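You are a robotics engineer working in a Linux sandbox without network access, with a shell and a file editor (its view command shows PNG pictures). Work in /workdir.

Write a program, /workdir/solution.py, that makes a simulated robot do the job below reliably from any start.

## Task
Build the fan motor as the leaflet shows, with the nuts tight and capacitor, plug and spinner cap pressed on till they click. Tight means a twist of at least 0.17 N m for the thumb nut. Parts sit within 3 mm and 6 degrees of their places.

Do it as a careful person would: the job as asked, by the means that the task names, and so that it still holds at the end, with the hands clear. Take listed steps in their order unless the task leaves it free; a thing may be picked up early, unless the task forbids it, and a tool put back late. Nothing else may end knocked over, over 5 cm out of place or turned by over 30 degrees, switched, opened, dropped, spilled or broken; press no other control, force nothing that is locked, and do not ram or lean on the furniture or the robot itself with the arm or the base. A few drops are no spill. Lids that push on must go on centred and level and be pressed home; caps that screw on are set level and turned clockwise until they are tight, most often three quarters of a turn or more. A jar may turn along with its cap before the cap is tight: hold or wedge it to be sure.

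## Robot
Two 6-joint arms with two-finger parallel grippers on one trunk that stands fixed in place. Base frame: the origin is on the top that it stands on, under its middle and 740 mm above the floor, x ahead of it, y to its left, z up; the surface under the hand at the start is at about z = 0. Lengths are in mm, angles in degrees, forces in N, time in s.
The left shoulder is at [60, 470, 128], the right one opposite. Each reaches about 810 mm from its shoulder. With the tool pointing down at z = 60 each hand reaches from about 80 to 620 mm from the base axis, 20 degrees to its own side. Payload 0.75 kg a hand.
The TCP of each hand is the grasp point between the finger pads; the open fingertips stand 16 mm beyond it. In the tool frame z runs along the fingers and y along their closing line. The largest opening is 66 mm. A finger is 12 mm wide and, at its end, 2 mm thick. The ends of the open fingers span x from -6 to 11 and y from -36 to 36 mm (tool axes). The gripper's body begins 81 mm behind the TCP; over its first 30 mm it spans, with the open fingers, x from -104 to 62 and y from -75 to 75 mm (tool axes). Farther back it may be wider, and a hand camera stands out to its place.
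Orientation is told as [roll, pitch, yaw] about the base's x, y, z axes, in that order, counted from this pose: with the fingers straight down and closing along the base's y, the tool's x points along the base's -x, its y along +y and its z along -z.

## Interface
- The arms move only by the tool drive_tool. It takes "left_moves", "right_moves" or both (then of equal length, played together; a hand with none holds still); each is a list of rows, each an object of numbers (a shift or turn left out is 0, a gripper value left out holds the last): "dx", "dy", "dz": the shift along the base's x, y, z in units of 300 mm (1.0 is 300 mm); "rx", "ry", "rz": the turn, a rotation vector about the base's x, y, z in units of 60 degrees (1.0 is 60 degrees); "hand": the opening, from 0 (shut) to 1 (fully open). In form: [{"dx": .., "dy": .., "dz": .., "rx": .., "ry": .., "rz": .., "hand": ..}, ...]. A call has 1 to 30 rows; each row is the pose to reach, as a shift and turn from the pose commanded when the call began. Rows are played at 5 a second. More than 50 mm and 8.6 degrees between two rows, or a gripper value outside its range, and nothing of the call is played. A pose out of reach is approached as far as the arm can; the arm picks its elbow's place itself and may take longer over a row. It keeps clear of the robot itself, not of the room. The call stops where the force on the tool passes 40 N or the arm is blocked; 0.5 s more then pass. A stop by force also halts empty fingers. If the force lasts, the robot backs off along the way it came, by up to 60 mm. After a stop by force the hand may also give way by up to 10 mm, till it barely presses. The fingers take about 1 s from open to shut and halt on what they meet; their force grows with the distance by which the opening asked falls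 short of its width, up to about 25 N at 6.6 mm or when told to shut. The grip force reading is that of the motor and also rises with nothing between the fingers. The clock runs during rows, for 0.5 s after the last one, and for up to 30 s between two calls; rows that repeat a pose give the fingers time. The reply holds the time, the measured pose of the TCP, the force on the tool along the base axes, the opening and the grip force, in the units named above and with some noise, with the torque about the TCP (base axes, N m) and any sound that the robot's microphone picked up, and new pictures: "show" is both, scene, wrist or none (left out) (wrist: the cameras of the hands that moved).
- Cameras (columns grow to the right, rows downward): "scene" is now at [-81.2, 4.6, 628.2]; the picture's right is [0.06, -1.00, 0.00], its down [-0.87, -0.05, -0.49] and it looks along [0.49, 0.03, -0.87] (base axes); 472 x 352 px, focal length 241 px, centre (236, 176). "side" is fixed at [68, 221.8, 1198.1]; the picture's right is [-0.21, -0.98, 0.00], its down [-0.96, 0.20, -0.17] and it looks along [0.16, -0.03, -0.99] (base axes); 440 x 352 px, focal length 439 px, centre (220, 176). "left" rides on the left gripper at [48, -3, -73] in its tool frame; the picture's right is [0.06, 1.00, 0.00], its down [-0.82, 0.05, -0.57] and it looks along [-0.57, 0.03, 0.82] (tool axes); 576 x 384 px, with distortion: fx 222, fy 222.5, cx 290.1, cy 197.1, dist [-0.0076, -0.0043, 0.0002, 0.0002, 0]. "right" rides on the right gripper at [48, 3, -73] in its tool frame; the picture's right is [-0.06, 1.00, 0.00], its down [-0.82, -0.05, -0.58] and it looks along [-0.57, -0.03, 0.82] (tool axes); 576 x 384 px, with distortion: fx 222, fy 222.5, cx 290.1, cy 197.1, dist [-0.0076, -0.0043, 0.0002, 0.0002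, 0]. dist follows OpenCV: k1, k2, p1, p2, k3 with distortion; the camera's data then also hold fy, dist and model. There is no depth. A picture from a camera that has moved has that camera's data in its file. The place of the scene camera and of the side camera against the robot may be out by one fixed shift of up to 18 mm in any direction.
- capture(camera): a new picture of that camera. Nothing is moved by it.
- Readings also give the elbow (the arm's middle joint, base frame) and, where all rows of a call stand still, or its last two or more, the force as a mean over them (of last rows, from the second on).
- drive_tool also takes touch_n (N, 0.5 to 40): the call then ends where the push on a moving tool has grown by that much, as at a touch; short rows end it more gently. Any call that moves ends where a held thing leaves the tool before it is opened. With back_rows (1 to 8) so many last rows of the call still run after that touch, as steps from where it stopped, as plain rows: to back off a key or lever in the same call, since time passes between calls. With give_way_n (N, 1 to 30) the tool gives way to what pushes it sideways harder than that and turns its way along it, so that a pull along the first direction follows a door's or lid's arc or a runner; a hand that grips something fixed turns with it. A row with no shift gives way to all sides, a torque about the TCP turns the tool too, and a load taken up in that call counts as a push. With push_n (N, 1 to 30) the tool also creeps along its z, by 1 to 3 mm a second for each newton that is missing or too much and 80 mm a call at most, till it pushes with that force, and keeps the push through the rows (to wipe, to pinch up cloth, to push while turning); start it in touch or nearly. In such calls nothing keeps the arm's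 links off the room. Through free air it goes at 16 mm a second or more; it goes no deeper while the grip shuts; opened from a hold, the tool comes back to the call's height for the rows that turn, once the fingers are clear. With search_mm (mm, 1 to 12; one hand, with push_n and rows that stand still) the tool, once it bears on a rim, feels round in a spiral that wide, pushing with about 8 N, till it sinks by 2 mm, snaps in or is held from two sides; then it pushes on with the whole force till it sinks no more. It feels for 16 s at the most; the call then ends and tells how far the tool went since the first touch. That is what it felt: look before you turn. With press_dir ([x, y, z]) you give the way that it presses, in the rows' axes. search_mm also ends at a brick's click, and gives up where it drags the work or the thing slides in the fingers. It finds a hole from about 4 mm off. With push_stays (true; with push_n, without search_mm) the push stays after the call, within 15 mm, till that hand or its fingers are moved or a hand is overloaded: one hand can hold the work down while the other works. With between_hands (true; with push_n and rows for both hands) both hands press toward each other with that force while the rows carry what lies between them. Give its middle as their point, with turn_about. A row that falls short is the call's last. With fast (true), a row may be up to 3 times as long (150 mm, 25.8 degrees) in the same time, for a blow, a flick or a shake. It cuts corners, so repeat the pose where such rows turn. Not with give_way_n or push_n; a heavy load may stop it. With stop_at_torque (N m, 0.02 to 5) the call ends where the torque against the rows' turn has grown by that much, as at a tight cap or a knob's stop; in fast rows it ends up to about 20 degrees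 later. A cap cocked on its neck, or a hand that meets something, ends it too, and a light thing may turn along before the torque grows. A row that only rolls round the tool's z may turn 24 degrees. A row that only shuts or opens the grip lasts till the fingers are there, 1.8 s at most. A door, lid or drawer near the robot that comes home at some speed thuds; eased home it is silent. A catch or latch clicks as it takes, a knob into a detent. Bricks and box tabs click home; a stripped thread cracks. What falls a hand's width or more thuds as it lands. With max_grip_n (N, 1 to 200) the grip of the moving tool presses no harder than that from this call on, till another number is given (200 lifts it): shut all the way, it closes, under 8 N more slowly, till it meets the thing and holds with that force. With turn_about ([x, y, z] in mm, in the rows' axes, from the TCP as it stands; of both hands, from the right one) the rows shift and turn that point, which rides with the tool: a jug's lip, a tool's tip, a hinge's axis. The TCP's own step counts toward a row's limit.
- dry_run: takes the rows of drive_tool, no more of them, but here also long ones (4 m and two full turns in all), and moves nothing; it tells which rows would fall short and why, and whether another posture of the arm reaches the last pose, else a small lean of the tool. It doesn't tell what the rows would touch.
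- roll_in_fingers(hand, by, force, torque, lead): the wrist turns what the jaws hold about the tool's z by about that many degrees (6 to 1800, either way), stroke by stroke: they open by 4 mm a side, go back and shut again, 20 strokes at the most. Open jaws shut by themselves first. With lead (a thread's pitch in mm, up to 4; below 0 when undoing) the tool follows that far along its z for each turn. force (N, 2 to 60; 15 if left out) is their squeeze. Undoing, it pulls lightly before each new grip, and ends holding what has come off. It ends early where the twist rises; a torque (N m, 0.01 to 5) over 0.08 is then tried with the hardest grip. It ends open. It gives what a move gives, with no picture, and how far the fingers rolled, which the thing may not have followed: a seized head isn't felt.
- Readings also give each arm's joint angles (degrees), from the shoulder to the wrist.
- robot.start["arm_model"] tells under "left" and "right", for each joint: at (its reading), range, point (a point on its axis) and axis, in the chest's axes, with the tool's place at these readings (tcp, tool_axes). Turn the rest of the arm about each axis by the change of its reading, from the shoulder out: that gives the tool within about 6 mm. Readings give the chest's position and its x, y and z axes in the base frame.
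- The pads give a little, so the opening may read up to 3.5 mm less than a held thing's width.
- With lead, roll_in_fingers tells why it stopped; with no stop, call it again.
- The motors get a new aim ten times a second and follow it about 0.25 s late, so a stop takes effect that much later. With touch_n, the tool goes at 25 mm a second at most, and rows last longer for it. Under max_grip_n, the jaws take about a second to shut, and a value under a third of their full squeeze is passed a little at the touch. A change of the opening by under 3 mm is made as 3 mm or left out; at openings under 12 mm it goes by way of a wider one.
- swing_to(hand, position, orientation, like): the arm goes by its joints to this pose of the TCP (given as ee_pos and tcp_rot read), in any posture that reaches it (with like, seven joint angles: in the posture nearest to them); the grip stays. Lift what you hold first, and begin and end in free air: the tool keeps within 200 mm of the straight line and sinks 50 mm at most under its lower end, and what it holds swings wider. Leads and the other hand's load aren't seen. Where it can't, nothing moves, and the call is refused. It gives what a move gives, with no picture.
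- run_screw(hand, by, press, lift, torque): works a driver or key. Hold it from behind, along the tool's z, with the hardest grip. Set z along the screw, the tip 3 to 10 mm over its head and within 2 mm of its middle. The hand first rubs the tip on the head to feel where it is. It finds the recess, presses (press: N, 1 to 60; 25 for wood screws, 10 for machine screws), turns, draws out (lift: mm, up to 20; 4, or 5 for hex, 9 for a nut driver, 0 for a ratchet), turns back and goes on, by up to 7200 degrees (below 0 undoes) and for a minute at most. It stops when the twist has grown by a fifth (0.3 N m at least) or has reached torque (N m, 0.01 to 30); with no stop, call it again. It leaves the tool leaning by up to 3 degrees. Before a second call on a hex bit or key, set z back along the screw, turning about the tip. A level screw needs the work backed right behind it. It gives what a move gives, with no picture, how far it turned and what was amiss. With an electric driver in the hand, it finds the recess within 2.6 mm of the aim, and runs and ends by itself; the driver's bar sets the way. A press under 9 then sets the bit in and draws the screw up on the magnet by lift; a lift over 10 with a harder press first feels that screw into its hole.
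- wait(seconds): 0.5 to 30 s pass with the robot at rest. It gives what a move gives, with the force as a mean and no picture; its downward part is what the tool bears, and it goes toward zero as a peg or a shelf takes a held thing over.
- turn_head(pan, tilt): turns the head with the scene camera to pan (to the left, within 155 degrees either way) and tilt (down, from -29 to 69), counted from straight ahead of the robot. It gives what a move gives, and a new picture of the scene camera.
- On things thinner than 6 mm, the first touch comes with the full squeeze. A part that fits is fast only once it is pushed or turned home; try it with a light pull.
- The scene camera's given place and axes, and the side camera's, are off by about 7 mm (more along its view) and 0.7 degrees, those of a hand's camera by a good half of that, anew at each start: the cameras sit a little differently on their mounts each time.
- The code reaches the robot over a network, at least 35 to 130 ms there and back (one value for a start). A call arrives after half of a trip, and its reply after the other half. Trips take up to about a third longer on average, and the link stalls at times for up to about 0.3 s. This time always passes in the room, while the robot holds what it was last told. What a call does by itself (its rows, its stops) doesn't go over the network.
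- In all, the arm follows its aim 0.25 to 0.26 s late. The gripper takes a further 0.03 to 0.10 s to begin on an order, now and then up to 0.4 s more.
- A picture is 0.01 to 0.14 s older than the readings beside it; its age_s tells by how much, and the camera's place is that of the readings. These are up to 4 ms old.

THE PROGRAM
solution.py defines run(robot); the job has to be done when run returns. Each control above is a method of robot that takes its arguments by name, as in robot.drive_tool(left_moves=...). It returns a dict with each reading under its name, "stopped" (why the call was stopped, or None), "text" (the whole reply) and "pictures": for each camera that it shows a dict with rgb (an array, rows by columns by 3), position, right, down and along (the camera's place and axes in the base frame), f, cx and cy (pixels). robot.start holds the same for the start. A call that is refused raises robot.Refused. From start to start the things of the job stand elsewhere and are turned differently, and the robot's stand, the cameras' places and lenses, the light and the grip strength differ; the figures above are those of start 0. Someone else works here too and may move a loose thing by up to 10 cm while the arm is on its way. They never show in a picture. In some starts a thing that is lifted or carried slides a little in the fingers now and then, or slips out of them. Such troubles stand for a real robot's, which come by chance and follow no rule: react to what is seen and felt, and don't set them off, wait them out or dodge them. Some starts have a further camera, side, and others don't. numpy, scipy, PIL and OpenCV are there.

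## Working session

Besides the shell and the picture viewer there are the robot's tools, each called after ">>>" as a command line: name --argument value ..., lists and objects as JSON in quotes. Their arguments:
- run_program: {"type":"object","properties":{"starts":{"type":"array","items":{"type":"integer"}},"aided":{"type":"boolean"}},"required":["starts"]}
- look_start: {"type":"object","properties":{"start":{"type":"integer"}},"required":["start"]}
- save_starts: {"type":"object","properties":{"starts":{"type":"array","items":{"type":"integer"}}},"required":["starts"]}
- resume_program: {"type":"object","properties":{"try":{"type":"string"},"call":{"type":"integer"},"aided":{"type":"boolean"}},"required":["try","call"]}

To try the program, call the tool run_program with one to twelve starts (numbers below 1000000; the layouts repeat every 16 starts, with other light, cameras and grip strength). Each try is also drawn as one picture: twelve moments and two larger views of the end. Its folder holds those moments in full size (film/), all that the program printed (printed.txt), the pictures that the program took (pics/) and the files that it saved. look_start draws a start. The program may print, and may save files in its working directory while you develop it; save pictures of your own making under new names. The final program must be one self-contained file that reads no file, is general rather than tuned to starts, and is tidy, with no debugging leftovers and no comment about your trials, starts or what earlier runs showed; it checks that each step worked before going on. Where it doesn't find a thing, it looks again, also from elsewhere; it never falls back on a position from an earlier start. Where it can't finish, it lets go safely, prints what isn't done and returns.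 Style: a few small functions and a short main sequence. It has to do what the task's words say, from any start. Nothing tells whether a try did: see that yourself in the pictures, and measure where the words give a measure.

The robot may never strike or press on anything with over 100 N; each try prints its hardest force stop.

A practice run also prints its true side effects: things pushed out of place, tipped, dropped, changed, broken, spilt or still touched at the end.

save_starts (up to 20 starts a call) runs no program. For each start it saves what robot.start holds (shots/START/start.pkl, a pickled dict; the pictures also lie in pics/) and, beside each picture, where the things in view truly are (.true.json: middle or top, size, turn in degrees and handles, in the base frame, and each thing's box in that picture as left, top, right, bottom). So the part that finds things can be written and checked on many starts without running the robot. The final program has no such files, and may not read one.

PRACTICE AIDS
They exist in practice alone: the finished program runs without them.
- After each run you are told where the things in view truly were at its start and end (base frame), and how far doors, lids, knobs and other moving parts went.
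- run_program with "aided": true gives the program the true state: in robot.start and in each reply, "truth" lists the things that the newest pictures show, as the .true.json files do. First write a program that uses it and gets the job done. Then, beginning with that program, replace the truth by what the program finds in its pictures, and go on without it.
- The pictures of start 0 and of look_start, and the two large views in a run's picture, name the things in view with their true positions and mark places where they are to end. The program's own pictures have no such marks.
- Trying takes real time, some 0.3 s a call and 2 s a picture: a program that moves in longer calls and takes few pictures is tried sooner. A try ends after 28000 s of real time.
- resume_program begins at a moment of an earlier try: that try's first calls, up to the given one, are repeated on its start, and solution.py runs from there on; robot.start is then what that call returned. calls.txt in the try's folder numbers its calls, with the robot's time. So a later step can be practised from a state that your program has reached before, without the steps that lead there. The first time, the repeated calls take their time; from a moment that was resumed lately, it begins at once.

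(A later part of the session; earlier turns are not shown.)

```bash
cd /workdir && ls -la . src tools exp runs view | head -120
```

```text
.:
total 48
drwxr-xr-x 10 agent agent 4096 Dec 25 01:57 .
drwxr-xr-x 22 root  root  4096 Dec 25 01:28 ..
drwxr-xr-x  2 agent agent 4096 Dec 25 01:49 exp
drwxr-xr-x  2 agent agent 4096 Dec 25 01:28 pics
drwxr-xr-x 10 agent agent 4096 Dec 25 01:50 runs
drwxr-xr-x 17 agent agent 4096 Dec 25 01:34 shots
-rw-r--r--  1 agent agent 3750 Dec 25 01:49 solution.py
drwxr-xr-x  2 agent agent 4096 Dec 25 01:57 src
drwxr-xr-x  3 agent agent 4096 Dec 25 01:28 start0
drwxr-xr-x  2 agent agent 4096 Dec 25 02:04 tools
drwxr-xr-x  2 agent agent 4096 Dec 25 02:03 view

exp:
total 24
drwxr-xr-x  2 agent agent 4096 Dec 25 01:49 .
drwxr-xr-x 10 agent agent 4096 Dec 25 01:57 ..
-rw-r--r--  1 agent agent  586 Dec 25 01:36 e1.py
-rw-r--r--  1 agent agent 2570 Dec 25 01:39 e2.py
-rw-r--r--  1 agent agent 2174 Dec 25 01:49 e3.py
-rw-r--r--  1 agent agent 1576 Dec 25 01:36 lib0.py

runs:
total 40
drwxr-xr-x 10 agent agent 4096 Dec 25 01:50 .
drwxr-xr-x 10 agent agent 4096 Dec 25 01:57 ..
drwxr-xr-x  4 agent agent 4096 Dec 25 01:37 002_start0
drwxr-xr-x  4 agent agent 4096 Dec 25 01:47 003_start0
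drwxr-xr-x  4 agent agent 4096 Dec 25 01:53 004_start0
drwxr-xr-x  4 agent agent 4096 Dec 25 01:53 004_start1
drwxr-xr-x  4 agent agent 4096 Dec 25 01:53 004_start2
drwxr-xr-x  4 agent agent 4096 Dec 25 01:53 004_start4
drwxr-xr-x  4 agent agent 4096 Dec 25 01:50 004_start5
drwxr-xr-x  4 agent agent 4096 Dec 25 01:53 004_start6

src:
total 20
drwxr-xr-x  2 agent agent 4096 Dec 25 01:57 .
drwxr-xr-x 10 agent agent 4096 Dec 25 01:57 ..
-rw-r--r--  1 agent agent 1775 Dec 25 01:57 a_geom.py
-rw-r--r--  1 agent agent 5704 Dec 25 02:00 b_solid.py

tools:
total 68
drwxr-xr-x  2 agent agent 4096 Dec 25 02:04 .
drwxr-xr-x 10 agent agent 4096 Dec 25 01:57 ..
-rw-r--r--  1 agent agent 1271 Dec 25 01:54 an1.py
-rw-r--r--  1 agent agent  833 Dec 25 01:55 an2.py
-rw-r--r--  1 agent agent  344 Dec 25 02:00 dev.py
-rw-r--r--  1 agent agent 1779 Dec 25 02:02 f_arm.py
-rw-r--r--  1 agent agent 2164 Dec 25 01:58 f_base.py
-rw-r--r--  1 agent agent  485 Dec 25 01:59 f_base2.py
-rw-r--r--  1 agent agent 1351 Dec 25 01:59 f_base3.py
-rw-r--r--  1 agent agent  808 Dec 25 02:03 f_base4.py
-rw-r--r--  1 agent agent 2918 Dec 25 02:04 f_fing.py
-rw-r--r--  1 agent agent 1339 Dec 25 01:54 kin.py
-rw-r--r--  1 agent agent 2296 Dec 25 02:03 m_base.py
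-rw-r--r--  1 agent agent 1255 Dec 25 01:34 mont.py
-rw-r--r--  1 agent agent  414 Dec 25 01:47 shots.py
-rw-r--r--  1 agent agent 7203 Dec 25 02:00 vis0.py

view:
total 25144
drwxr-xr-x  2 agent agent     4096 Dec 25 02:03 .
drwxr-xr-x 10 agent agent     4096 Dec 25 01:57 ..
-rw-r--r--  1 agent agent  2039004 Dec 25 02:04 a.png
-rw-r--r--  1 agent agent      932 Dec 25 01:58 at.pkl
-rw-r--r--  1 agent agent 17698768 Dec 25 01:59 at2.pkl
-rw-r--r--  1 agent agent    15504 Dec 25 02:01 at3.pkl
-rw-r--r--  1 agent agent     7130 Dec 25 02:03 at4.pkl
-rw-r--r--  1 agent agent  2367539 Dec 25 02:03 b.png
-rw-r--r--  1 agent agent  3597305 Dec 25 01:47 c.png
```

```bash
cd /workdir && cat src/a_geom.py src/b_solid.py
```

```text
"""Builds the fan motor of the leaflet.

Parts are found by fitting solid models to the pictures of the hand cameras. The motor's base, which is
fixed, is the reference that corrects what the arms read. Poses are 4 x 4 matrices, lengths in mm.
"""
import itertools

import cv2
import numpy as np
from scipy.spatial.transform import Rotation

# ---------------------------------------------------------------- poses

X, Y, Z = np.eye(3)


def turn(axis, degrees):
    """The pose that turns about an axis through the origin."""
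    return pose(cv2.Rodrigues(np.radians(degrees) * np.asarray(axis, float))[0])


def shift(x=0.0, y=0.0, z=0.0):
    return pose(position=(x, y, z))


def pose(rotation=np.eye(3), position=(0, 0, 0)):
    result = np.eye(4)
    result[:3, :3], result[:3, 3] = rotation, position
    return result


def inverse(p):
    return pose(p[:3, :3].T, -p[:3, :3].T @ p[:3, 3])


def apply(p, points):
    return np.asarray(points) @ p[:3, :3].T + p[:3, 3]


def unit(v):
    return v / (np.linalg.norm(v, axis=-1, keepdims=True) + 1e-12)


def nudged(p, step):
    """The pose shifted by step[:3] and turned about its own origin by step[3:] (radians), in the outer axes."""
    return pose(cv2.Rodrigues(np.array(step[3:], float))[0] @ p[:3, :3], p[:3, 3] + step[:3])


def difference(a, b):
    """The step that nudges pose b to pose a."""
    return np.r_[a[:3, 3] - b[:3, 3], Rotation.from_matrix(a[:3, :3] @ b[:3, :3].T).as_rotvec()]


def angle_between(a, b):
    return np.degrees(np.arccos(np.clip(unit(a) @ unit(b), -1, 1)))


def stiffness(mm, degrees):
    """The information matrix of a pose that is known to so many mm and degrees, per axis or for all."""
    return np.diag(np.r_[np.ones(3) * mm, np.radians(np.ones(3) * degrees)] ** -2.0)


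# ---------------------------------------------------------------- solid models

def loft(loops, paint):
    """A skin over closed loops of equal length (anticlockwise, from below outward and up), with a paint per band."""
    loops = np.array(loops, float)
    return [(loops, [paint] * (len(loops) - 1) if isinstance(paint, str) else paint)]


def ring(radius, z, n=24):
    a = 2 * np.pi * (np.arange(n) + 0.5) / n
    return np.c_[np.c_[np.cos(a), np.sin(a)] * radius / np.cos(np.pi / n), np.full(n, z)]


def lathe(profile, paint, n=24):
    return loft([ring(r, z, n) for r, z in profile], paint)


def tube(inner, outer, z0, z1, paint, n=24):
    return lathe([(inner, z0), (outer, z0), (outer, z1), (inner, z1)] + ([(inner, z0)] if inner else []), paint, n)


def wall(inner, outer, z0, z1, paint):
    """An upright wall between two outlines."""
    return loft([np.c_[o, np.full(len(o), z)] for o, z in
                 ((inner, z0), (outer, z0), (outer, z1), (inner, z1), (inner, z0))], paint)


def prism(outline, z0, z1, paint):
    middle = np.tile(np.mean(outline, axis=0), (len(outline), 1))
    return wall(middle, outline, z0, z1, paint)


def rectangle(x0, x1, y0, y1):
    return np.array([(x0, y0), (x1, y0), (x1, y1), (x0, y1)], float)


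def box(x0, x1, y0, y1, z0, z1, paint):
    return prism(rectangle(x0, x1, y0, y1), z0, z1, paint)


def placed(skins, *poses):
    return [(apply(p, loops), paints) for p in poses for loops, paints in skins]


class Solid:
    """Triangles of a thing, and points on its edges and faces, spaced about so many mm."""

    def __init__(self, skins, spacing=2.5, cuts=None):
        self.skins = skins
        triangles, edges, paints = [], [], []
        for loops, names in skins:
            a, d = loops[:-1], loops[1:]
            b, c = np.roll(a, -1, axis=1), np.roll(d, -1, axis=1)
            normal = unit(np.cross(c - a, d - b))
            paint = np.repeat([[PAINTS.index(name)] for name in names], loops.shape[1], axis=1)
            triangles += [np.stack(t, axis=2).reshape(-1, 3, 3) for t in ((a, b, c), (a, c, d))]
            paints += [paint.ravel()] * 2
            face = np.dstack([normal, paint])
            edges.append(np.dstack([a, d, face, np.roll(face, 1, axis=1)]).reshape(-1, 14))
            first = 0 if np.allclose(loops[0], loops[-1]) else 1
            edges.append(np.dstack([a, b, face, np.roll(face, 1, axis=0)])[first:].reshape(-1, 14))
        triangles, edges = np.concatenate(triangles), np.concatenate(edges)
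        area = np.cross(triangles[:, 1] - triangles[:, 0], triangles[:, 2] - triangles[:, 0]) / 2
        real = np.linalg.norm(area, axis=1) > 1e-3
        self.triangles, self.areas, self.paints = triangles[real], area[real], np.concatenate(paints)[real]
        self.sample_edges(edges, spacing, cuts)

    def sample_edges(self, edges, spacing, cuts):
        length = np.linalg.norm(edges[:, 3:6] - edges[:, :3], axis=1)
        bend = np.sum(edges[:, 6:9] * edges[:, 10:13], axis=1)
        repainted = edges[:, 9] != edges[:, 13]
        faced = np.minimum(np.abs(edges[:, 6:9]).sum(1), np.abs(edges[:, 10:13]).sum(1)) > 0.5
        self.kept = cuts if cuts is not None else (
            np.ceil(length / spacing - 0.3).clip(1) * ((length > 0.2) & faced & ((bend < 0.9995) | repainted))).astype(int)
        which = np.repeat(np.arange(len(edges)), self.kept)
        along = np.concatenate([(np.arange(n) + 0.5) / n for n in self.kept if n])[:, None]
        edges = edges[which]
        self.points = edges[:, :3] * (1 - along) + edges[:, 3:6] * along
        self.tangents = unit(edges[:, 3:6] - edges[:, :3])
        self.sides = np.stack([edges[:, 6:9], edges[:, 10:13]], axis=1)
        self.side_paints = edges[:, [9, 13]].astype(int)
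        self.sharp = ((bend < 0.8) | repainted)[which]

    def facing(self, at, eye):
        """Its triangles that face the eye when it lies at this pose, in outer coordinates."""
        toward = apply(inverse(at), eye) - self.triangles[:, 0]
        return apply(at, self.triangles[np.sum(self.areas * toward, axis=1) > 1e-3])

    def outline(self, at, eye):
        """Which edge points would make a line in a picture, and which of those lie on a silhouette."""
        toward = apply(inverse(at), eye) - self.points
        front = np.einsum('nij,nj->ni', self.sides, toward) > 0
        rim = front[:, 0] != front[:, 1]
        return rim | (self.sharp & front[:, 0]), rim


def hidden(points, triangles, camera, margin=0.6):
    """Which points lie behind one of the triangles, seen from a camera at this pose."""
    result = np.zeros(len(points), bool)
    rays, corners = apply(inverse(camera), points), apply(inverse(camera), triangles)
    corners = corners[corners[:, :, 2].max(axis=1) > 1]
    if not len(corners) or not len(points):
        return result
    spots, flat = rays[:, :2] / rays[:, 2:].clip(1), corners[..., :2] / corners[..., 2:].clip(1)
    low, high = flat.min(axis=1), flat.max(axis=1)
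    rays = (rays - margin * unit(rays)).astype(np.float32)
    a, b, c = corners.transpose(1, 0, 2)
    weights = np.stack([np.cross(b, c), np.cross(c, a), np.cross(a, b)])
    weights = (weights / np.sum(weights[0] * a, axis=1)[:, None]).astype(np.float32)
    count = int(np.sqrt(len(points) / 60)) + 1
    for column in np.array_split(np.argsort(spots[:, 0]), count):
        for tile in np.array_split(column[np.argsort(spots[column, 1])], count):
            near = np.all((high >= spots[tile].min(axis=0)) & (low <= spots[tile].max(axis=0)), axis=1)
            share = weights[:, near] @ rays[tile].T
            result[tile] = ((share.min(axis=0) > -1e-5) & (share.sum(axis=0) > 1)).any(axis=0)
    return result
```

```bash
cd /workdir && cat tools/vis0.py tools/dev.py tools/kin.py tools/shots.py tools/mont.py
```

```text
# development helpers on top of src/a_geom, b_solid
PAINTS=['grey','steel','plate','white','black','brass','red','yellow','copper','iron','blue','wood','seal','lam']
class Pic:
    def __init__(s,p,at=None):
        s.rgb=p['rgb']; s.f=np.array([p['f'],p.get('fy',p['f'])]); s.c=np.array([p['cx'],p['cy']])-0.5*HALF; s.dist=np.array(p.get('dist',np.zeros(5)))
        R=np.array([p['right'],p['down'],p['along']]).T; u,_,v=np.linalg.svd(R)
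        s.read=pose(u@v,p['position']); s.at=s.read if at is None else at
        s.img=cv2.GaussianBlur(s.rgb.astype(np.float32),(0,0),0.6)
    def project(s,P):
        Q=apply(inverse(s.at),P); x=Q[...,:2]/np.maximum(Q[...,2:],1); r=np.minimum((x*x).sum(-1,keepdims=True),4)
        k1,k2,p1,p2,k3=s.dist; xy=x[...,:1]*x[...,1:]
        x=x*(1+r*(k1+r*(k2+r*k3)))+2*xy*np.array([p1,p2])+(r+2*x*x)*np.array([p2,p1])
        return x*s.f+s.c
    def ray(s,u,v): return s.at[:3,:3]@np.r_[(np.array([u,v])-s.c)/s.f,1]
    def onz(s,u,v,z):
        d=s.ray(u,v); return s.at[:3,3]+d*(z-s.at[2,3])/d[2]
HALF=0
def visible(pic,solid,at,others=()):
    eye=pic.at[:3,3]; m,rim=solid.outline(at,eye); idx=np.nonzero(m)[0]; P=apply(at,solid.points[idx]); uv=pic.project(P)
    h,w=pic.rgb.shape[:2]; k=(uv[:,0]>3)&(uv[:,0]<w-4)&(uv[:,1]>3)&(uv[:,1]<h-4); idx=idx[k];P=P[k]
    T=np.concatenate([solid.facing(at,eye)]+[o.facing(a,eye) for o,a in others])
    return idx[~hidden(P,T,pic.at)]
def search(pic,uv,n,reach):
    t=np.arange(-reach-1,reach+1.01,0.5); tang=n[:,::-1]*[1,-1]; prof=0
    for s in (-0.8,0.8):
        g=(uv[:,None]+t[None,:,None]*n[:,None]+s*tang[:,None]).astype(np.float32)
        prof=prof+cv2.remap(pic.img,g,None,cv2.INTER_LINEAR,borderMode=cv2.BORDER_REPLICATE)/2
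    G=np.linalg.norm(prof[:,2:]-prof[:,:-2],axis=2)/np.sqrt(3)
    a,b,c=G[:,:-2],G[:,1:-1],G[:,2:]; peak=(b>a)&(b>=c)
    off=t[2:-2]+0.25*(a-c)/np.minimum(a-2*b+c,-1e-6)
    return np.where(peak,off,0),np.where(peak,b,0)
def match(pic,solid,at,idx,sigma):
    P=apply(at,solid.points[idx]); uv=pic.project(P); t=unit(pic.project(P+0.2*solid.tangents[idx]@at[:3,:3].T)-uv); n=t[:,::-1]*[1,-1]
    off,st=search(pic,uv,n,np.ceil(2.5*sigma))
    w=st**2/(st**2+5**2)*np.exp(-0.5*(off/sigma)**2); k=w.argmax(1); r=np.arange(len(k))
    return P,uv,n,off[r,k],w[r,k]
def jacobian(pic,P,n,origin):
    Q=apply(inverse(pic.at),P); m=n*pic.f/Q[:,2:]; g=np.c_[m,-(m*Q[:,:2]).sum(1)/Q[:,2]]@pic.at[:3,:3].T
    return np.c_[g,np.cross(P-origin,g)]
def fit(pics,solid,at,prior,sigmas=(4,4,3,3,2,2,1.3,1.3,.8,.8,.8),others=()):
    a0=at
    for it,sg in enumerate(sigmas):
        if it%4==0: idxs=[visible(p,solid,at,others) for p in pics]
        H=prior.copy(); b=prior@difference(a0,at); W=[];E=[]
        for pic,idx in zip(pics,idxs):
            if len(idx)==0: continue
            P,uv,n,off,w=match(pic,solid,at,idx,sg); J=jacobian(pic,P,n,at[:3,3])
            H+=J.T@(J*w[:,None])/sg**2; b+=J.T@(w*off)/sg**2; W.append(w);E.append(off)
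        at=nudged(at,np.linalg.solve(H,b))
    W=np.concatenate(W);E=np.concatenate(E)
    return at,H,W.mean(),np.sqrt((W*E*E).sum()/W.sum())
def draw(pic,items,scale=2,crop=None,flip=True,gain=1.3,colour=(0,255,0)):
    im=cv2.resize(cv2.convertScaleAbs(pic.rgb[...,::-1],alpha=gain),None,fx=scale,fy=scale,interpolation=cv2.INTER_CUBIC); U=[]
    for s,a in items:
        idx=visible(pic,s,a,[o for o in items if o[0] is not s or o[1] is not a]); uv=(pic.project(apply(a,s.points[idx]))+0.5)*scale-0.5
        U.append(uv)
        for u,v in uv: cv2.circle(im,(int(u*16),int(v*16)),10,colour,-1,cv2.LINE_AA,4)
    if crop:
        U=np.concatenate(U) if len(U) else np.zeros((0,2)); c=(U.min(0)+U.max(0))/2 if len(U) else np.array([288,192])*scale; w=crop*scale
        im=cv2.getRectSubPix(im,(int(w),int(w)),(float(round(c[0]))+.5*(int(w)%2==0),float(round(c[1]))+.5*(int(w)%2==0)))
    return np.ascontiguousarray(im[::-1,::-1]) if flip else im
def fingermask(pic):
    if not hasattr(pic,'mask'):
        g=cv2.GaussianBlur(pic.rgb.max(2),(0,0),1); m=np.zeros(g.shape,np.uint8)
        cv2.fillPoly(m,[np.array([(0,198),(60,198),(208,146),(218,172),(135,384),(0,384)]),np.array([(576,222),(500,222),(358,150),(352,180),(450,384),(576,384)])],1)
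        pic.mask=cv2.dilate(m,np.ones((13,13),np.uint8))>0
    return pic.mask
def dimfit(make,D,free,views,sigmas=(3,3,2,2,1.5,1.5,1,1,.8,.8),spacing=2.5,prior=None,dsig=3.0,mask=True,shared=False,others=None):
    # views: list of [pic, at]
    D=dict(D); D0=dict(D); n=len(free); prior=stiffness(20,10) if prior is None else prior; A0=[a for _,a in views]
    for sg in sigmas:
        sol=Solid(make(D),spacing); dP=[(Solid(make({**D,k:D[k]+1e-3}),cuts=sol.kept).points-sol.points)/1e-3 for k in free]
        N=n+6*len(views); H=np.zeros((N,N)); b=np.zeros(N); H[:n,:n]=np.eye(n)/dsig**2*10; b[:n]=[(D0[k]-D[k])/dsig**2*10 for k in free]; st=[]
        for v,(pic,at) in enumerate(views):
            idx=visible(pic,sol,at,others(v) if others else ())
            if mask:
                uv=pic.project(apply(at,sol.points[idx])).astype(int); idx=idx[~fingermask(pic)[uv[:,1],uv[:,0]]]
            P,uv,nn,off,w=match(pic,sol,at,idx,sg); J6=jacobian(pic,P,nn,at[:3,3])
            J=np.zeros((len(idx),N)); s=slice(n+6*v,n+6*v+6); J[:,s]=J6
            for i in range(n): J[:,i]=np.sum(J6[:,:3]*(dP[i][idx]@at[:3,:3].T),1)
            H+=J.T@(J*w[:,None])/sg**2; b+=J.T@(w*off)/sg**2; H[s,s]+=prior; b[s]+=prior@difference(A0[v],at); st.append((w.mean(),np.sqrt((w*off**2).sum()/w.sum())))
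        x=np.linalg.solve(H,b)
        for i,k in enumerate(free): D[k]+=x[i]
        for v in range(len(views)): views[v][1]=nudged(views[v][1],x[n+6*v:n+6*v+6])
    sd=np.sqrt(np.diag(np.linalg.inv(H)))[:n]
    print(', '.join(f"{k}={D[k]:.2f}"+(f"(?{s:.1f})" if s>0.15 else '') for k,s in zip(free,sd))); print('w,rms',np.array(st).T.round(2).tolist())
    return D
def field(pic):
    if not hasattr(pic,'fld'):
        gx=cv2.Sobel(pic.img,cv2.CV_32F,1,0)/8; gy=cv2.Sobel(pic.img,cv2.CV_32F,0,1)/8
        c=(gx*gx-gy*gy).mean(2); s=2*(gx*gy).mean(2); m=(gx*gx+gy*gy).mean(2)
        F=np.dstack([c,s])/(m+4.0**2)[...,None]
        pic.fld=cv2.GaussianBlur(F,(0,0),0.8)
    return pic.fld
def lock(pic,solid,at,reach=24,rolls=(-3,0,3),scales=(0.95,1,1.05),others=()):
    idx=visible(pic,solid,at,others); idx=idx[::max(1,len(idx)//250)]; F=field(pic); eye=pic.at[:3,3]; best=(-9,at)
    Fp=np.pad(F,((reach+1,reach+1),(reach+1,reach+1),(0,0)))
    for r in rolls:
      for sc in scales:
        d=at[:3,3]-eye; a=nudged(at,np.r_[d*(sc-1),unit(d)*np.radians(r)])
        P=apply(a,solid.points[idx]); uv=pic.project(P); t=unit(pic.project(P+0.2*solid.tangents[idx]@a[:3,:3].T)-uv)
        w=np.c_[t[:,1]**2-t[:,0]**2,-2*t[:,0]*t[:,1]].astype(np.float32); S=0
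        for (u,v),ww in zip(np.clip(np.rint(uv).astype(int),0,[575,383]),w): S=S+Fp[v+1:v+2+2*reach,u+1:u+2+2*reach]@ww
        j,i=np.unravel_index(S.argmax(),S.shape)
        if S.max()/len(idx)>best[0]:
            c=pic.project(a[:3,3]); r0=unit(pic.ray(*c)); r1=unit(pic.ray(*(c+[i-reach,j-reach])))
            best=(S.max()/len(idx),shift(*eye)@pose(cv2.Rodrigues(np.cross(r0,r1))[0])@shift(*-eye)@a)
    return best
import os; os.environ['OPENBLAS_NUM_THREADS']='1'
import sys,pickle,json,glob,os
sys.path.insert(0,'/workdir/tools')
for f in ['src/a_geom.py','src/b_solid.py','tools/vis0.py']: exec(open('/workdir/'+f).read())
from mont import mont
from shots import load,shots
np.set_printoptions(precision=2,suppress=True,linewidth=200)
cv2.setNumThreads(1)
import numpy as np
from scipy.spatial.transform import Rotation as Rot
R0=np.diag([-1.,1,-1])
def rpy(r,p,y): return Rot.from_euler('xyz',[r,p,y],degrees=True).as_matrix()@R0
def rx(a): c,s=np.cos(a),np.sin(a); return np.array([[1,0,0],[0,c,-s],[0,s,c]])
def ry(a): c,s=np.cos(a),np.sin(a); return np.array([[c,0,s],[0,1,0],[-s,0,c]])
def rz(a): c,s=np.cos(a),np.sin(a); return np.array([[c,-s,0],[s,c,0],[0,0,1]])
TOOL=np.array([[0,0,1.],[0,1,0],[-1,0,0]])
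def chain(h,q):
    s=1 if h=='left' else -1
    q=np.radians(q); p=np.array([60,470*s,128.]); P=[];A=[]
    R=rz(-s*q[0]); P.append(p); A.append(np.array([0,0,-s*1.]))
    P.append(p); A.append(R[:,1]); R=R@ry(q[1]); p=p+R@[60,0,300]
    P.append(p); A.append(R[:,1]); R=R@ry(q[2]-np.pi/2); p=p+R@[300,0,0]
    P.append(p); A.append(-s*R[:,0]); R=R@rx(-s*q[3])
    P.append(p); A.append(R[:,1]); R=R@ry(q[4])
    P.append(p); A.append(-s*R[:,0]); R=R@rx(-s*q[5]); p=p+R@[199.7,0,0]
    return p,R@TOOL,np.array(P),np.array(A)
def jac(h,q):
    p,R,P,A=chain(h,q); return np.vstack([np.cross(A,p-P).T,A.T])
def ik(h,p,R,q):
    q=np.array(q,float)
    for i in range(6):
        p1,R1,_,_=chain(h,q); e=np.r_[p-p1,Rot.from_matrix(R@R1.T).as_rotvec()]
        q+=np.degrees(np.linalg.solve(jac(h,q),e))
    return q
def jq(o,h): return np.array(o[h+'_joint angles'])[[0,1,3,4,5,6]]
import pickle,sys,cv2,re
sys.path.insert(0,'/workdir/tools')
from mont import mont
def load(run):
    L=pickle.load(open(f'/workdir/runs/{run}/log.pkl','rb'))
    return L
def shots(run):
    L=load(run); out=[]
    for l in open(f'/workdir/runs/{run}/printed.txt'):
        if l.startswith('SHOT'):
            a=l.split(); i=int(a[1]); out.append((i,a[2],L[i][2]['pictures'][a[2]],l.strip()[5:]))
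    return out
import sys, cv2, numpy as np
def mont(files, out, cols=2, scale=1.0, crop=None, labels=None):
    ims=[]
    for i,f in enumerate(files):
        im=cv2.imread(f) if isinstance(f,str) else f.copy()
        if im is None: im=np.zeros((352,472,3),np.uint8)
        if crop: im=im[crop[1]:crop[3],crop[0]:crop[2]]
        if scale!=1: im=cv2.resize(im,None,fx=scale,fy=scale,interpolation=cv2.INTER_CUBIC if scale>1 else cv2.INTER_AREA)
        im=np.ascontiguousarray(im)
        lab=labels[i] if labels else (f[-28:] if isinstance(f,str) else '')
        cv2.putText(im,lab,(3,12),cv2.FONT_HERSHEY_SIMPLEX,0.42,(0,255,0),1)
        ims.append(im)
    h=max(i.shape[0] for i in ims); w=max(i.shape[1] for i in ims)
    rows=(len(ims)+cols-1)//cols
    M=np.zeros((rows*h,cols*w,3),np.uint8)
    for k,im in enumerate(ims):
        r,c=divmod(k,cols); M[r*h:r*h+im.shape[0],c*w:c*w+im.shape[1]]=im
    cv2.imwrite(out,M)
if __name__=='__main__':
    import argparse
    a=argparse.ArgumentParser(); a.add_argument('files',nargs='+'); a.add_argument('-o',default='view/m.png'); a.add_argument('-c',type=int,default=2); a.add_argument('-s',type=float,default=1); a.add_argument('--crop',type=int,nargs=4)
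    a=a.parse_args(); mont(a.files,a.o,a.c,a.s,a.crop)
```

```bash
cd /workdir && cat exp/lib0.py exp/e3.py tools/m_base.py tools/f_arm.py tools/f_fing.py; ls start0 start0/pics; ls runs/003_start0 runs/003_start0/film
```

```text
import numpy as np, pickle, time
from scipy.spatial.transform import Rotation as Rot
R0=np.diag([-1.,1,-1])
def rpy(r,p,y): return Rot.from_euler('xyz',[r,p,y],degrees=True).as_matrix()@R0
LOG=[]
class Bot:
    def __init__(s,robot):
        s.r=robot; s.last=robot.start; LOG.append(('start',{},robot.start))
    def call(s,name,**kw):
        o=getattr(s.r,name)(**kw)
        LOG.append((name,kw,o))
        if 'left_ee_pos' in o: s.last=o
        return o
    def pose(s,h):
        return np.array(s.last[h+'_ee_pos']), rpy(*s.last[h+'_tcp_rot'])
    def rel(s,h,d=(0,0,0),rv=(0,0,0),hand=None,step=35,hold=1,**kw):
        d=np.array(d,float); rv=np.array(rv,float)
        n=int(max(1,np.ceil(np.linalg.norm(d)/step),np.ceil(np.linalg.norm(rv)/8)))
        rows=[]
        for i in list(range(1,n+1))+[n]*hold:
            a=d*i/n/300; b=rv*i/n/60
            r=dict(dx=float(a[0]),dy=float(a[1]),dz=float(a[2]),rx=float(b[0]),ry=float(b[1]),rz=float(b[2]))
            if hand is not None: r['hand']=hand
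            rows.append(r)
        return s.call('drive_tool',**{h+'_moves':rows},**kw)
    def go(s,h,p,R=None,**kw):
        p0,R1=s.pose(h)
        rv=np.zeros(3) if R is None else Rot.from_matrix(R@R1.T).as_rotvec(degrees=True)
        o=s.rel(h,np.array(p)-p0,rv,**kw)
        p1,R2=s.pose(h)
        print(h,'go',np.round(p,1),'err',(p1-p).round(1),'rot',None if R is None else Rot.from_matrix(R2@R.T).as_rotvec(degrees=True).round(1),'F',o[h+'_ft_force'],o['stopped'],'t',o['time_s'])
        return o
def save():
    pickle.dump(LOG,open('log.pkl','wb'))
def view(t,yaw,tilt,dist,off=0):
    R=rpy(0,-tilt,yaw); a=np.radians(35-off)
    d=R@np.array([-np.sin(a),0,np.cos(a)])
    cam=np.array(t,float)-d*dist
    return cam-R@np.array([48,0,-73.]),R
def findbase(p):
    import cv2
    im=p['rgb'].astype(float); m=((im[...,2]>im[...,0]*1.1)&(im[...,2]>40)).astype(np.uint8)
    v,u=np.nonzero(m); d=p['along']+np.outer((u-p['cx'])/p['f'],p['right'])+np.outer((v-p['cy'])/p['f'],p['down'])
    P=p['position']+d*((10-p['position'][2])/d[:,2])[:,None]
    k=(P[:,0]>180)&(P[:,0]<470)&(P[:,1]>0)&(P[:,1]<330)
    P=P[k]; return (np.percentile(P,2,axis=0)+np.percentile(P,98,axis=0))/2
def run(robot):
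    b=Bot(robot); h='left'
    try:
        B=findbase(robot.start['pictures']['scene']); B[2]=30; print(B)
        b.go('right',[250,-350,300],rpy(0,0,0))
        b.go(h,[B[0],B[1],170],rpy(0,0,0),hold=0)
        for i in range(4): b.call('wait',seconds=0.5)
        b.call('wait',seconds=3)
        for ax in range(3):
            for s in [1.5]*7+[-1.5]*14+[1.5]*7:
                d=np.zeros(3); d[ax]=s; b.rel(h,d,hold=0)
        # dither
        for amp in (15,8):
          for d0 in ([20,10,20],[-20,-10,-20],[-20,20,-20],[20,-20,20]):
            rows=[]
            for k in range(10):
                a=amp*(1-k/9)*(-1)**k
                rows.append(dict(dx=(d0[0]+a*0.7)/300,dy=(d0[1])/300,dz=(d0[2]+a*0.7)/300))
            b.call('drive_tool',left_moves=rows)
        for yaw,tilt,dist,off in [(0,0,220,20),(-45,0,220,15),(-90,0,220,15),(-90,25,250,5),(-20,25,250,5),(45,0,220,15),(90,0,220,20),(0,0,350,10),(-45,-15,250,15)]:
            p,R=view(B,yaw,tilt,dist,off); p[2]=max(p[2],150)
            b.go(h,p,R); b.go(h,p,R,show='wrist'); print('SHOT',len(LOG)-1,h)
        p,R=view(B,-45,0,220,15)
        for d in ([30,0,0],[-30,0,0],[0,30,0],[0,-30,0],[0,0,30]):
            b.go(h,p+d,R,hold=0); b.go(h,p,R,show='wrist'); print('SHOT',len(LOG)-1,h)
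        for s in (1,-1):
            b.rel(h,rv=(0,0,12*s),hold=0); b.rel(h,rv=(0,0,-12*s),show='wrist'); print('SHOT',len(LOG)-1,h)
        for g in (0.5,0.25,0):
            b.rel(h,hand=g,show='wrist'); print('SHOT',len(LOG)-1,h)
    finally:
        save()
from dev import *
QUART=[turn(Z,a) for a in (0,90,180,270)]
def poly(ap,n,m,phase=0):
    # n-gon with apothem ap sampled at m directions
    a=2*np.pi*np.arange(m)/m; r=ap/np.cos((a-np.radians(phase)+np.pi/n)%(2*np.pi/n)-np.pi/n); return np.c_[np.cos(a),np.sin(a)]*r[:,None]
def base(d):
    s=box(-d['px'],d['px'],-d['py'],d['py'],0,d['pz'],'plate')
    outer=poly(d['ho'],12,48,15); inner=poly(d['hi'],8,48,0)
    s+=loft([np.c_[o,np.full(48,z)] for o,z in ((outer*0,d['h0']),(outer,d['h0']),(outer,d['hz']),(inner,d['hz']),(inner,d['fz']),(inner*0,d['fz']))],'grey')
    s+=tube(d['si'],d['so'],d['fz'],d['sz'],'grey')
    st=tube(0,d['pr'],d['pz'],d['pt'],'grey')+tube(0,d['sr'],d['pt'],d['st'],'steel')
    s+=placed(placed(st,shift(d.get('sx',44),d.get('sx',44))),*QUART)
    for k,paint in (('p','white'),('c','black')):
        sg=1 if k=='p' else -1
        y=d[k+'y']*sg
        s+=wall(rectangle(-d[k+'a'],d[k+'a'],y-d[k+'b'],y+d[k+'b']),rectangle(-d[k+'A'],d[k+'A'],y-d[k+'B'],y+d[k+'B']),d['shz'],d[k+'t_'],paint) if 0 else wall(rectangle(-d[k+'a'],d[k+'a'],d[k+'c']*sg-d[k+'b'],d[k+'c']*sg+d[k+'b']),rectangle(-d[k+'A'],d[k+'A'],d[k+'c']*sg-d[k+'B'],d[k+'c']*sg+d[k+'B']),d['shz'],d[k+'h'],paint)
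        s+=box(-d[k+'w'],d[k+'w'],*sorted((50*sg,d[k+'e']*sg)),d['sh0'],d['shz'],'grey')
    s+=placed(placed(prism(poly(d['br'],6,6,30),d['pz'],d['bz'],'steel'),shift(d['bx'],d['by']),shift(-d['bx'],d['by'])),QUART[0],QUART[2])
    return s
D=dict(px=75,py=75,cy=0,pz=10,ho=53,hi=41,h0=18,hz=36,fz=22,si=15.5,so=17.5,sz=24,pr=8,pt=36,sr=3,st=110,pc=88,pa=12.5,pb=6.5,pA=15.5,pB=9.5,ph=30,cc=88,ca=19.5,cb=8.5,cA=22,cB=11,ch=30,shz=22,sh0=18,pw=18,pe=100,cw=22,ce=100,br=4,bz=12,bx=65,by=65)
if __name__=='__main__':
    S=shots('003_start0')[:10]; sol=Solid(base(D),3)
    # hand-picked floor centre + yaw from the reading
    ims=[]
    for k in (1,3,4,6,5,8):
        pic=Pic(S[k][2]); at=shift(318,131)@turn(Z,2)
        best=None
        for dx in (-12,0,12):
          for dy in (-12,0,12):
            r=fit([pic],sol,shift(dx,dy)@at,stiffness(15,4),sigmas=(6,6,4,4,3,3,2,2,2,2))
            if best is None or r[2]>best[2]: best=r
        print(k,difference(best[0],at)*[1,1,1,57,57,57],best[2:]); ims.append(draw(pic,[(sol,best[0])],2,crop=300))
    mont(ims,'view/a.png',3)
from dev import *
import kin
from scipy.optimize import least_squares
D,ALL=pickle.load(open('view/at3.pkl','rb'))
def data(run):
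    L=load(run); S=shots(run); out=[]
    for s,a in zip(S,ALL[run]):
        o=L[s[0]][2]; pic=Pic(s[2]); out.append((kin.jq(o,'left'),pic.read,inverse(pic.read)@a,o))
    return out
def grav(q):
    p,R,P,A=kin.chain('left',q)
    masses=[((P[1]+P[2])/2,0.8,1),((P[2]+P[4])/2,0.75,2),(P[4]+R[:,2]*90,0.8,4),(P[4]+R@[-60,0,120],0.1,5)]
    return np.array([sum(A[j]@np.cross(c-P[j],[0,0,-9.81*m])/1000 for c,m,l in masses if l>=j) for j in range(6)])
def model(x,q,read):
    p,R,P,A=kin.chain('left',q); d=np.radians(x[3:9]+x[15:21]*grav(q)); T=np.eye(4)
    for j in range(6): T=T@shift(*P[j])@turn(A[j],np.degrees(d[j]))@shift(*-P[j])
    return T@read@nudged(np.eye(4),np.r_[x[9:12],np.radians(x[12:15])])
def resid(x,dat):
    B=shift(x[0],x[1],0)@turn(Z,x[2]); r=[]
    for q,read,rel,o in dat:
        rel=rel.copy(); rel[:3,3]=(rel[:3,3]+rel[:3,2]*10)*x[21]-rel[:3,2]*10
        r.append(difference(model(x,q,read)@rel@shift(z=40),B@shift(z=40))*[1,1,1,57.3,57.3,57.3])
    return np.array(r)
if __name__=='__main__':
  for run in list(ALL)[1:]:
    dat=data(run)+(data('003_start0') if run=='004_start0' else [])
    x0=np.zeros(22); x0[:2]=(dat[0][1]@dat[0][2])[:2,3]; x0[21]=1
    sd=np.r_[100,100,30,[2]*6,[3]*3,[.5]*3,[.3,.3,.3,1,1,1],.05]
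    r=least_squares(lambda x:np.r_[(resid(x,dat)/[.5,.5,.5,.2,.2,.2]).ravel(),(x-x0)/sd],x0)
    x=r.x; print(run,'B',x[:3],'dq',x[3:9],'mount',x[9:15],'c',x[15:21],'scale %.3f'%x[21]); R=resid(x,dat); print(' rms',R.std(0))
    if run in('004_start0','004_start1'):
        for d,rr in zip(dat[:16],R): print('   ',difference(d[1]@d[2],shift(x[0],x[1])@turn(Z,x[2]))*[1,1,1,57.3,57.3,57.3],rr)
from dev import *
import kin
from scipy.optimize import least_squares
def finger(d):
    secs=[(-81,d['xa3'],d['xb3'],d['yi2']+1,d['yo3']),(d['z2'],d['xa2'],d['xb2'],d['yi2'],d['yo2']),(d['z1'],d['xa1'],d['xb1'],d['yi1'],d['yo1']),(16,d['xa0'],d['xb0'],d['yi0'],d['yo0'])]
    L=[np.c_[rectangle(a,b,c,e),np.full(4,z)] for z,a,b,c,e in secs]
    return loft([L[0]*0+L[0].mean(0)]+L+[L[-1]*0+L[-1].mean(0)],'black')
def mirror(sk): return [(l[:,::-1]*[1,-1,1],p) for l,p in sk]
def hand(d,gap):
    f=placed(finger(d),shift(y=gap/2)); return f+mirror(f)
D=dict(xa0=-5.5,xb0=5.5,yi0=0,yo0=2,z1=-39,xa1=-6,xb1=18,yi1=1.5,yo1=12,z2=-55,xa2=-6.5,xb2=28,yi2=2,yo2=17,xa3=-7,xb3=28,yo3=22)
runs=['004_start0','004_start1','004_start2','004_start4','004_start6']; V=[]
for n,r in enumerate(runs):
    L=load(r); S=shots(r)
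    for s in [S[k] for k in (1,2,7,-3,-2,-1)]:
        o=L[s[0]][2]; p=Pic(s[2]); tool=pose(kin.rpy(*o['left_tcp_rot']),o['left_ee_pos']); p.nom=inverse(tool)@p.read; p.at=p.nom
        p.img=cv2.GaussianBlur(p.rgb.astype(np.float32),(0,0),0.7); V.append((n,p,o['left_finger_gap']))
print(V[0][1].nom, V[7][1].nom)
NOM=[pose(Rotation.from_matrix([p.nom[:3,:3] for m,p,g in V if m==n]).mean().as_matrix(),np.mean([p.nom[:3,3] for m,p,g in V if m==n],0)) for n in range(5)]
M=np.array([[2.14,-0.73,-0.4,-0.14,0.11,0.03],[2.53,-2.59,1.82,0.08,0.26,0.22],[1.49,0.7,-1.79,0,0,-.12],[-0.26,3.05,6.02,-.21,.08,-.05],[.56,-2.46,-1.12,.16,-.11,-.28]]); M[:,3:]=np.radians(M[:,3:])
free=['xa0','xb0','yi0','yo0','xa1','xb1','yi1','yo1']; x=np.r_[[D[k] for k in free],M.ravel()]; x0=x.copy(); n=len(free)
def setx(x):
    d={**D,**dict(zip(free,x))}
    for m,p,g in V: p.at=NOM[m]@nudged(np.eye(4),x[n+6*m:n+6*m+6])
    return d
I=np.eye(4)
for sg in (10,8,6,4,3,2,1.5,1,1):
    d=setx(x); ms=[]
    for m,p,g in V:
        sol=Solid(hand(d,g),2); idx=visible(p,sol,I); rim=sol.outline(I,p.at[:3,3])[1]; idx=idx[rim[idx]&(sol.points[idx,2]>-34)]
        P,uv,nn,off,w=match(p,sol,I,idx,sg)
        inn=cv2.remap(p.img.max(2),(uv+nn*off[:,None])[None].astype(np.float32),None,cv2.INTER_LINEAR)[0]
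        ms.append((sol.kept,idx,uv+nn*off[:,None],nn,w))
    def res(x):
        d=setx(x); r=[]; cache={}
        for (m,p,g),(kept,idx,t,nn,w) in zip(V,ms):
            key=round(g)
            if key not in cache: cache[key]=Solid(hand(d,key),cuts=kept).points
            P=cache[key][idx]; P=P+np.c_[0*P[:,0],np.sign(P[:,1])*(g-key)/2,0*P[:,0]]
            r.append(((p.project(P)-t)*nn).sum(1)*np.sqrt(w)/sg)
        return np.concatenate(r+[(x-x0)/np.r_[[3]*n,[.5,.5,.5,.004,.004,.004]*5]])
    r=least_squares(res,x,max_nfev=3,x_scale=np.r_[[1]*n,[1,1,1,.01,.01,.01]*5]); x=r.x
print(dict(zip(free,x[:n].round(2))),r.fun.std()); print((x[n:].reshape(5,6)-M)*[1,1,1,57,57,57])
d=setx(x)
mont([draw(p,[(Solid(hand(d,g),2),I)],1.5,gain=2) for m,p,g in (V[6],V[9],V[10],V[11])],'view/a.png',2,crop=(0,0,864,420))
start0:
pics

start0/pics:
000_left.json
000_left.png
000_right.json
000_right.png
000_scene.json
000_scene.png
000_side.json
000_side.png
runs/003_start0:
calls.txt
film
film.png
log.pkl
pics
printed.txt
solution.py

runs/003_start0/film:
00_0s.png
01_17s.png
02_40s.png
03_58s.png
04_75s.png
05_99s.png
06_119s.png
07_151s.png
08_181s.png
09_214s.png
10_266s.png
11_300s.png
```

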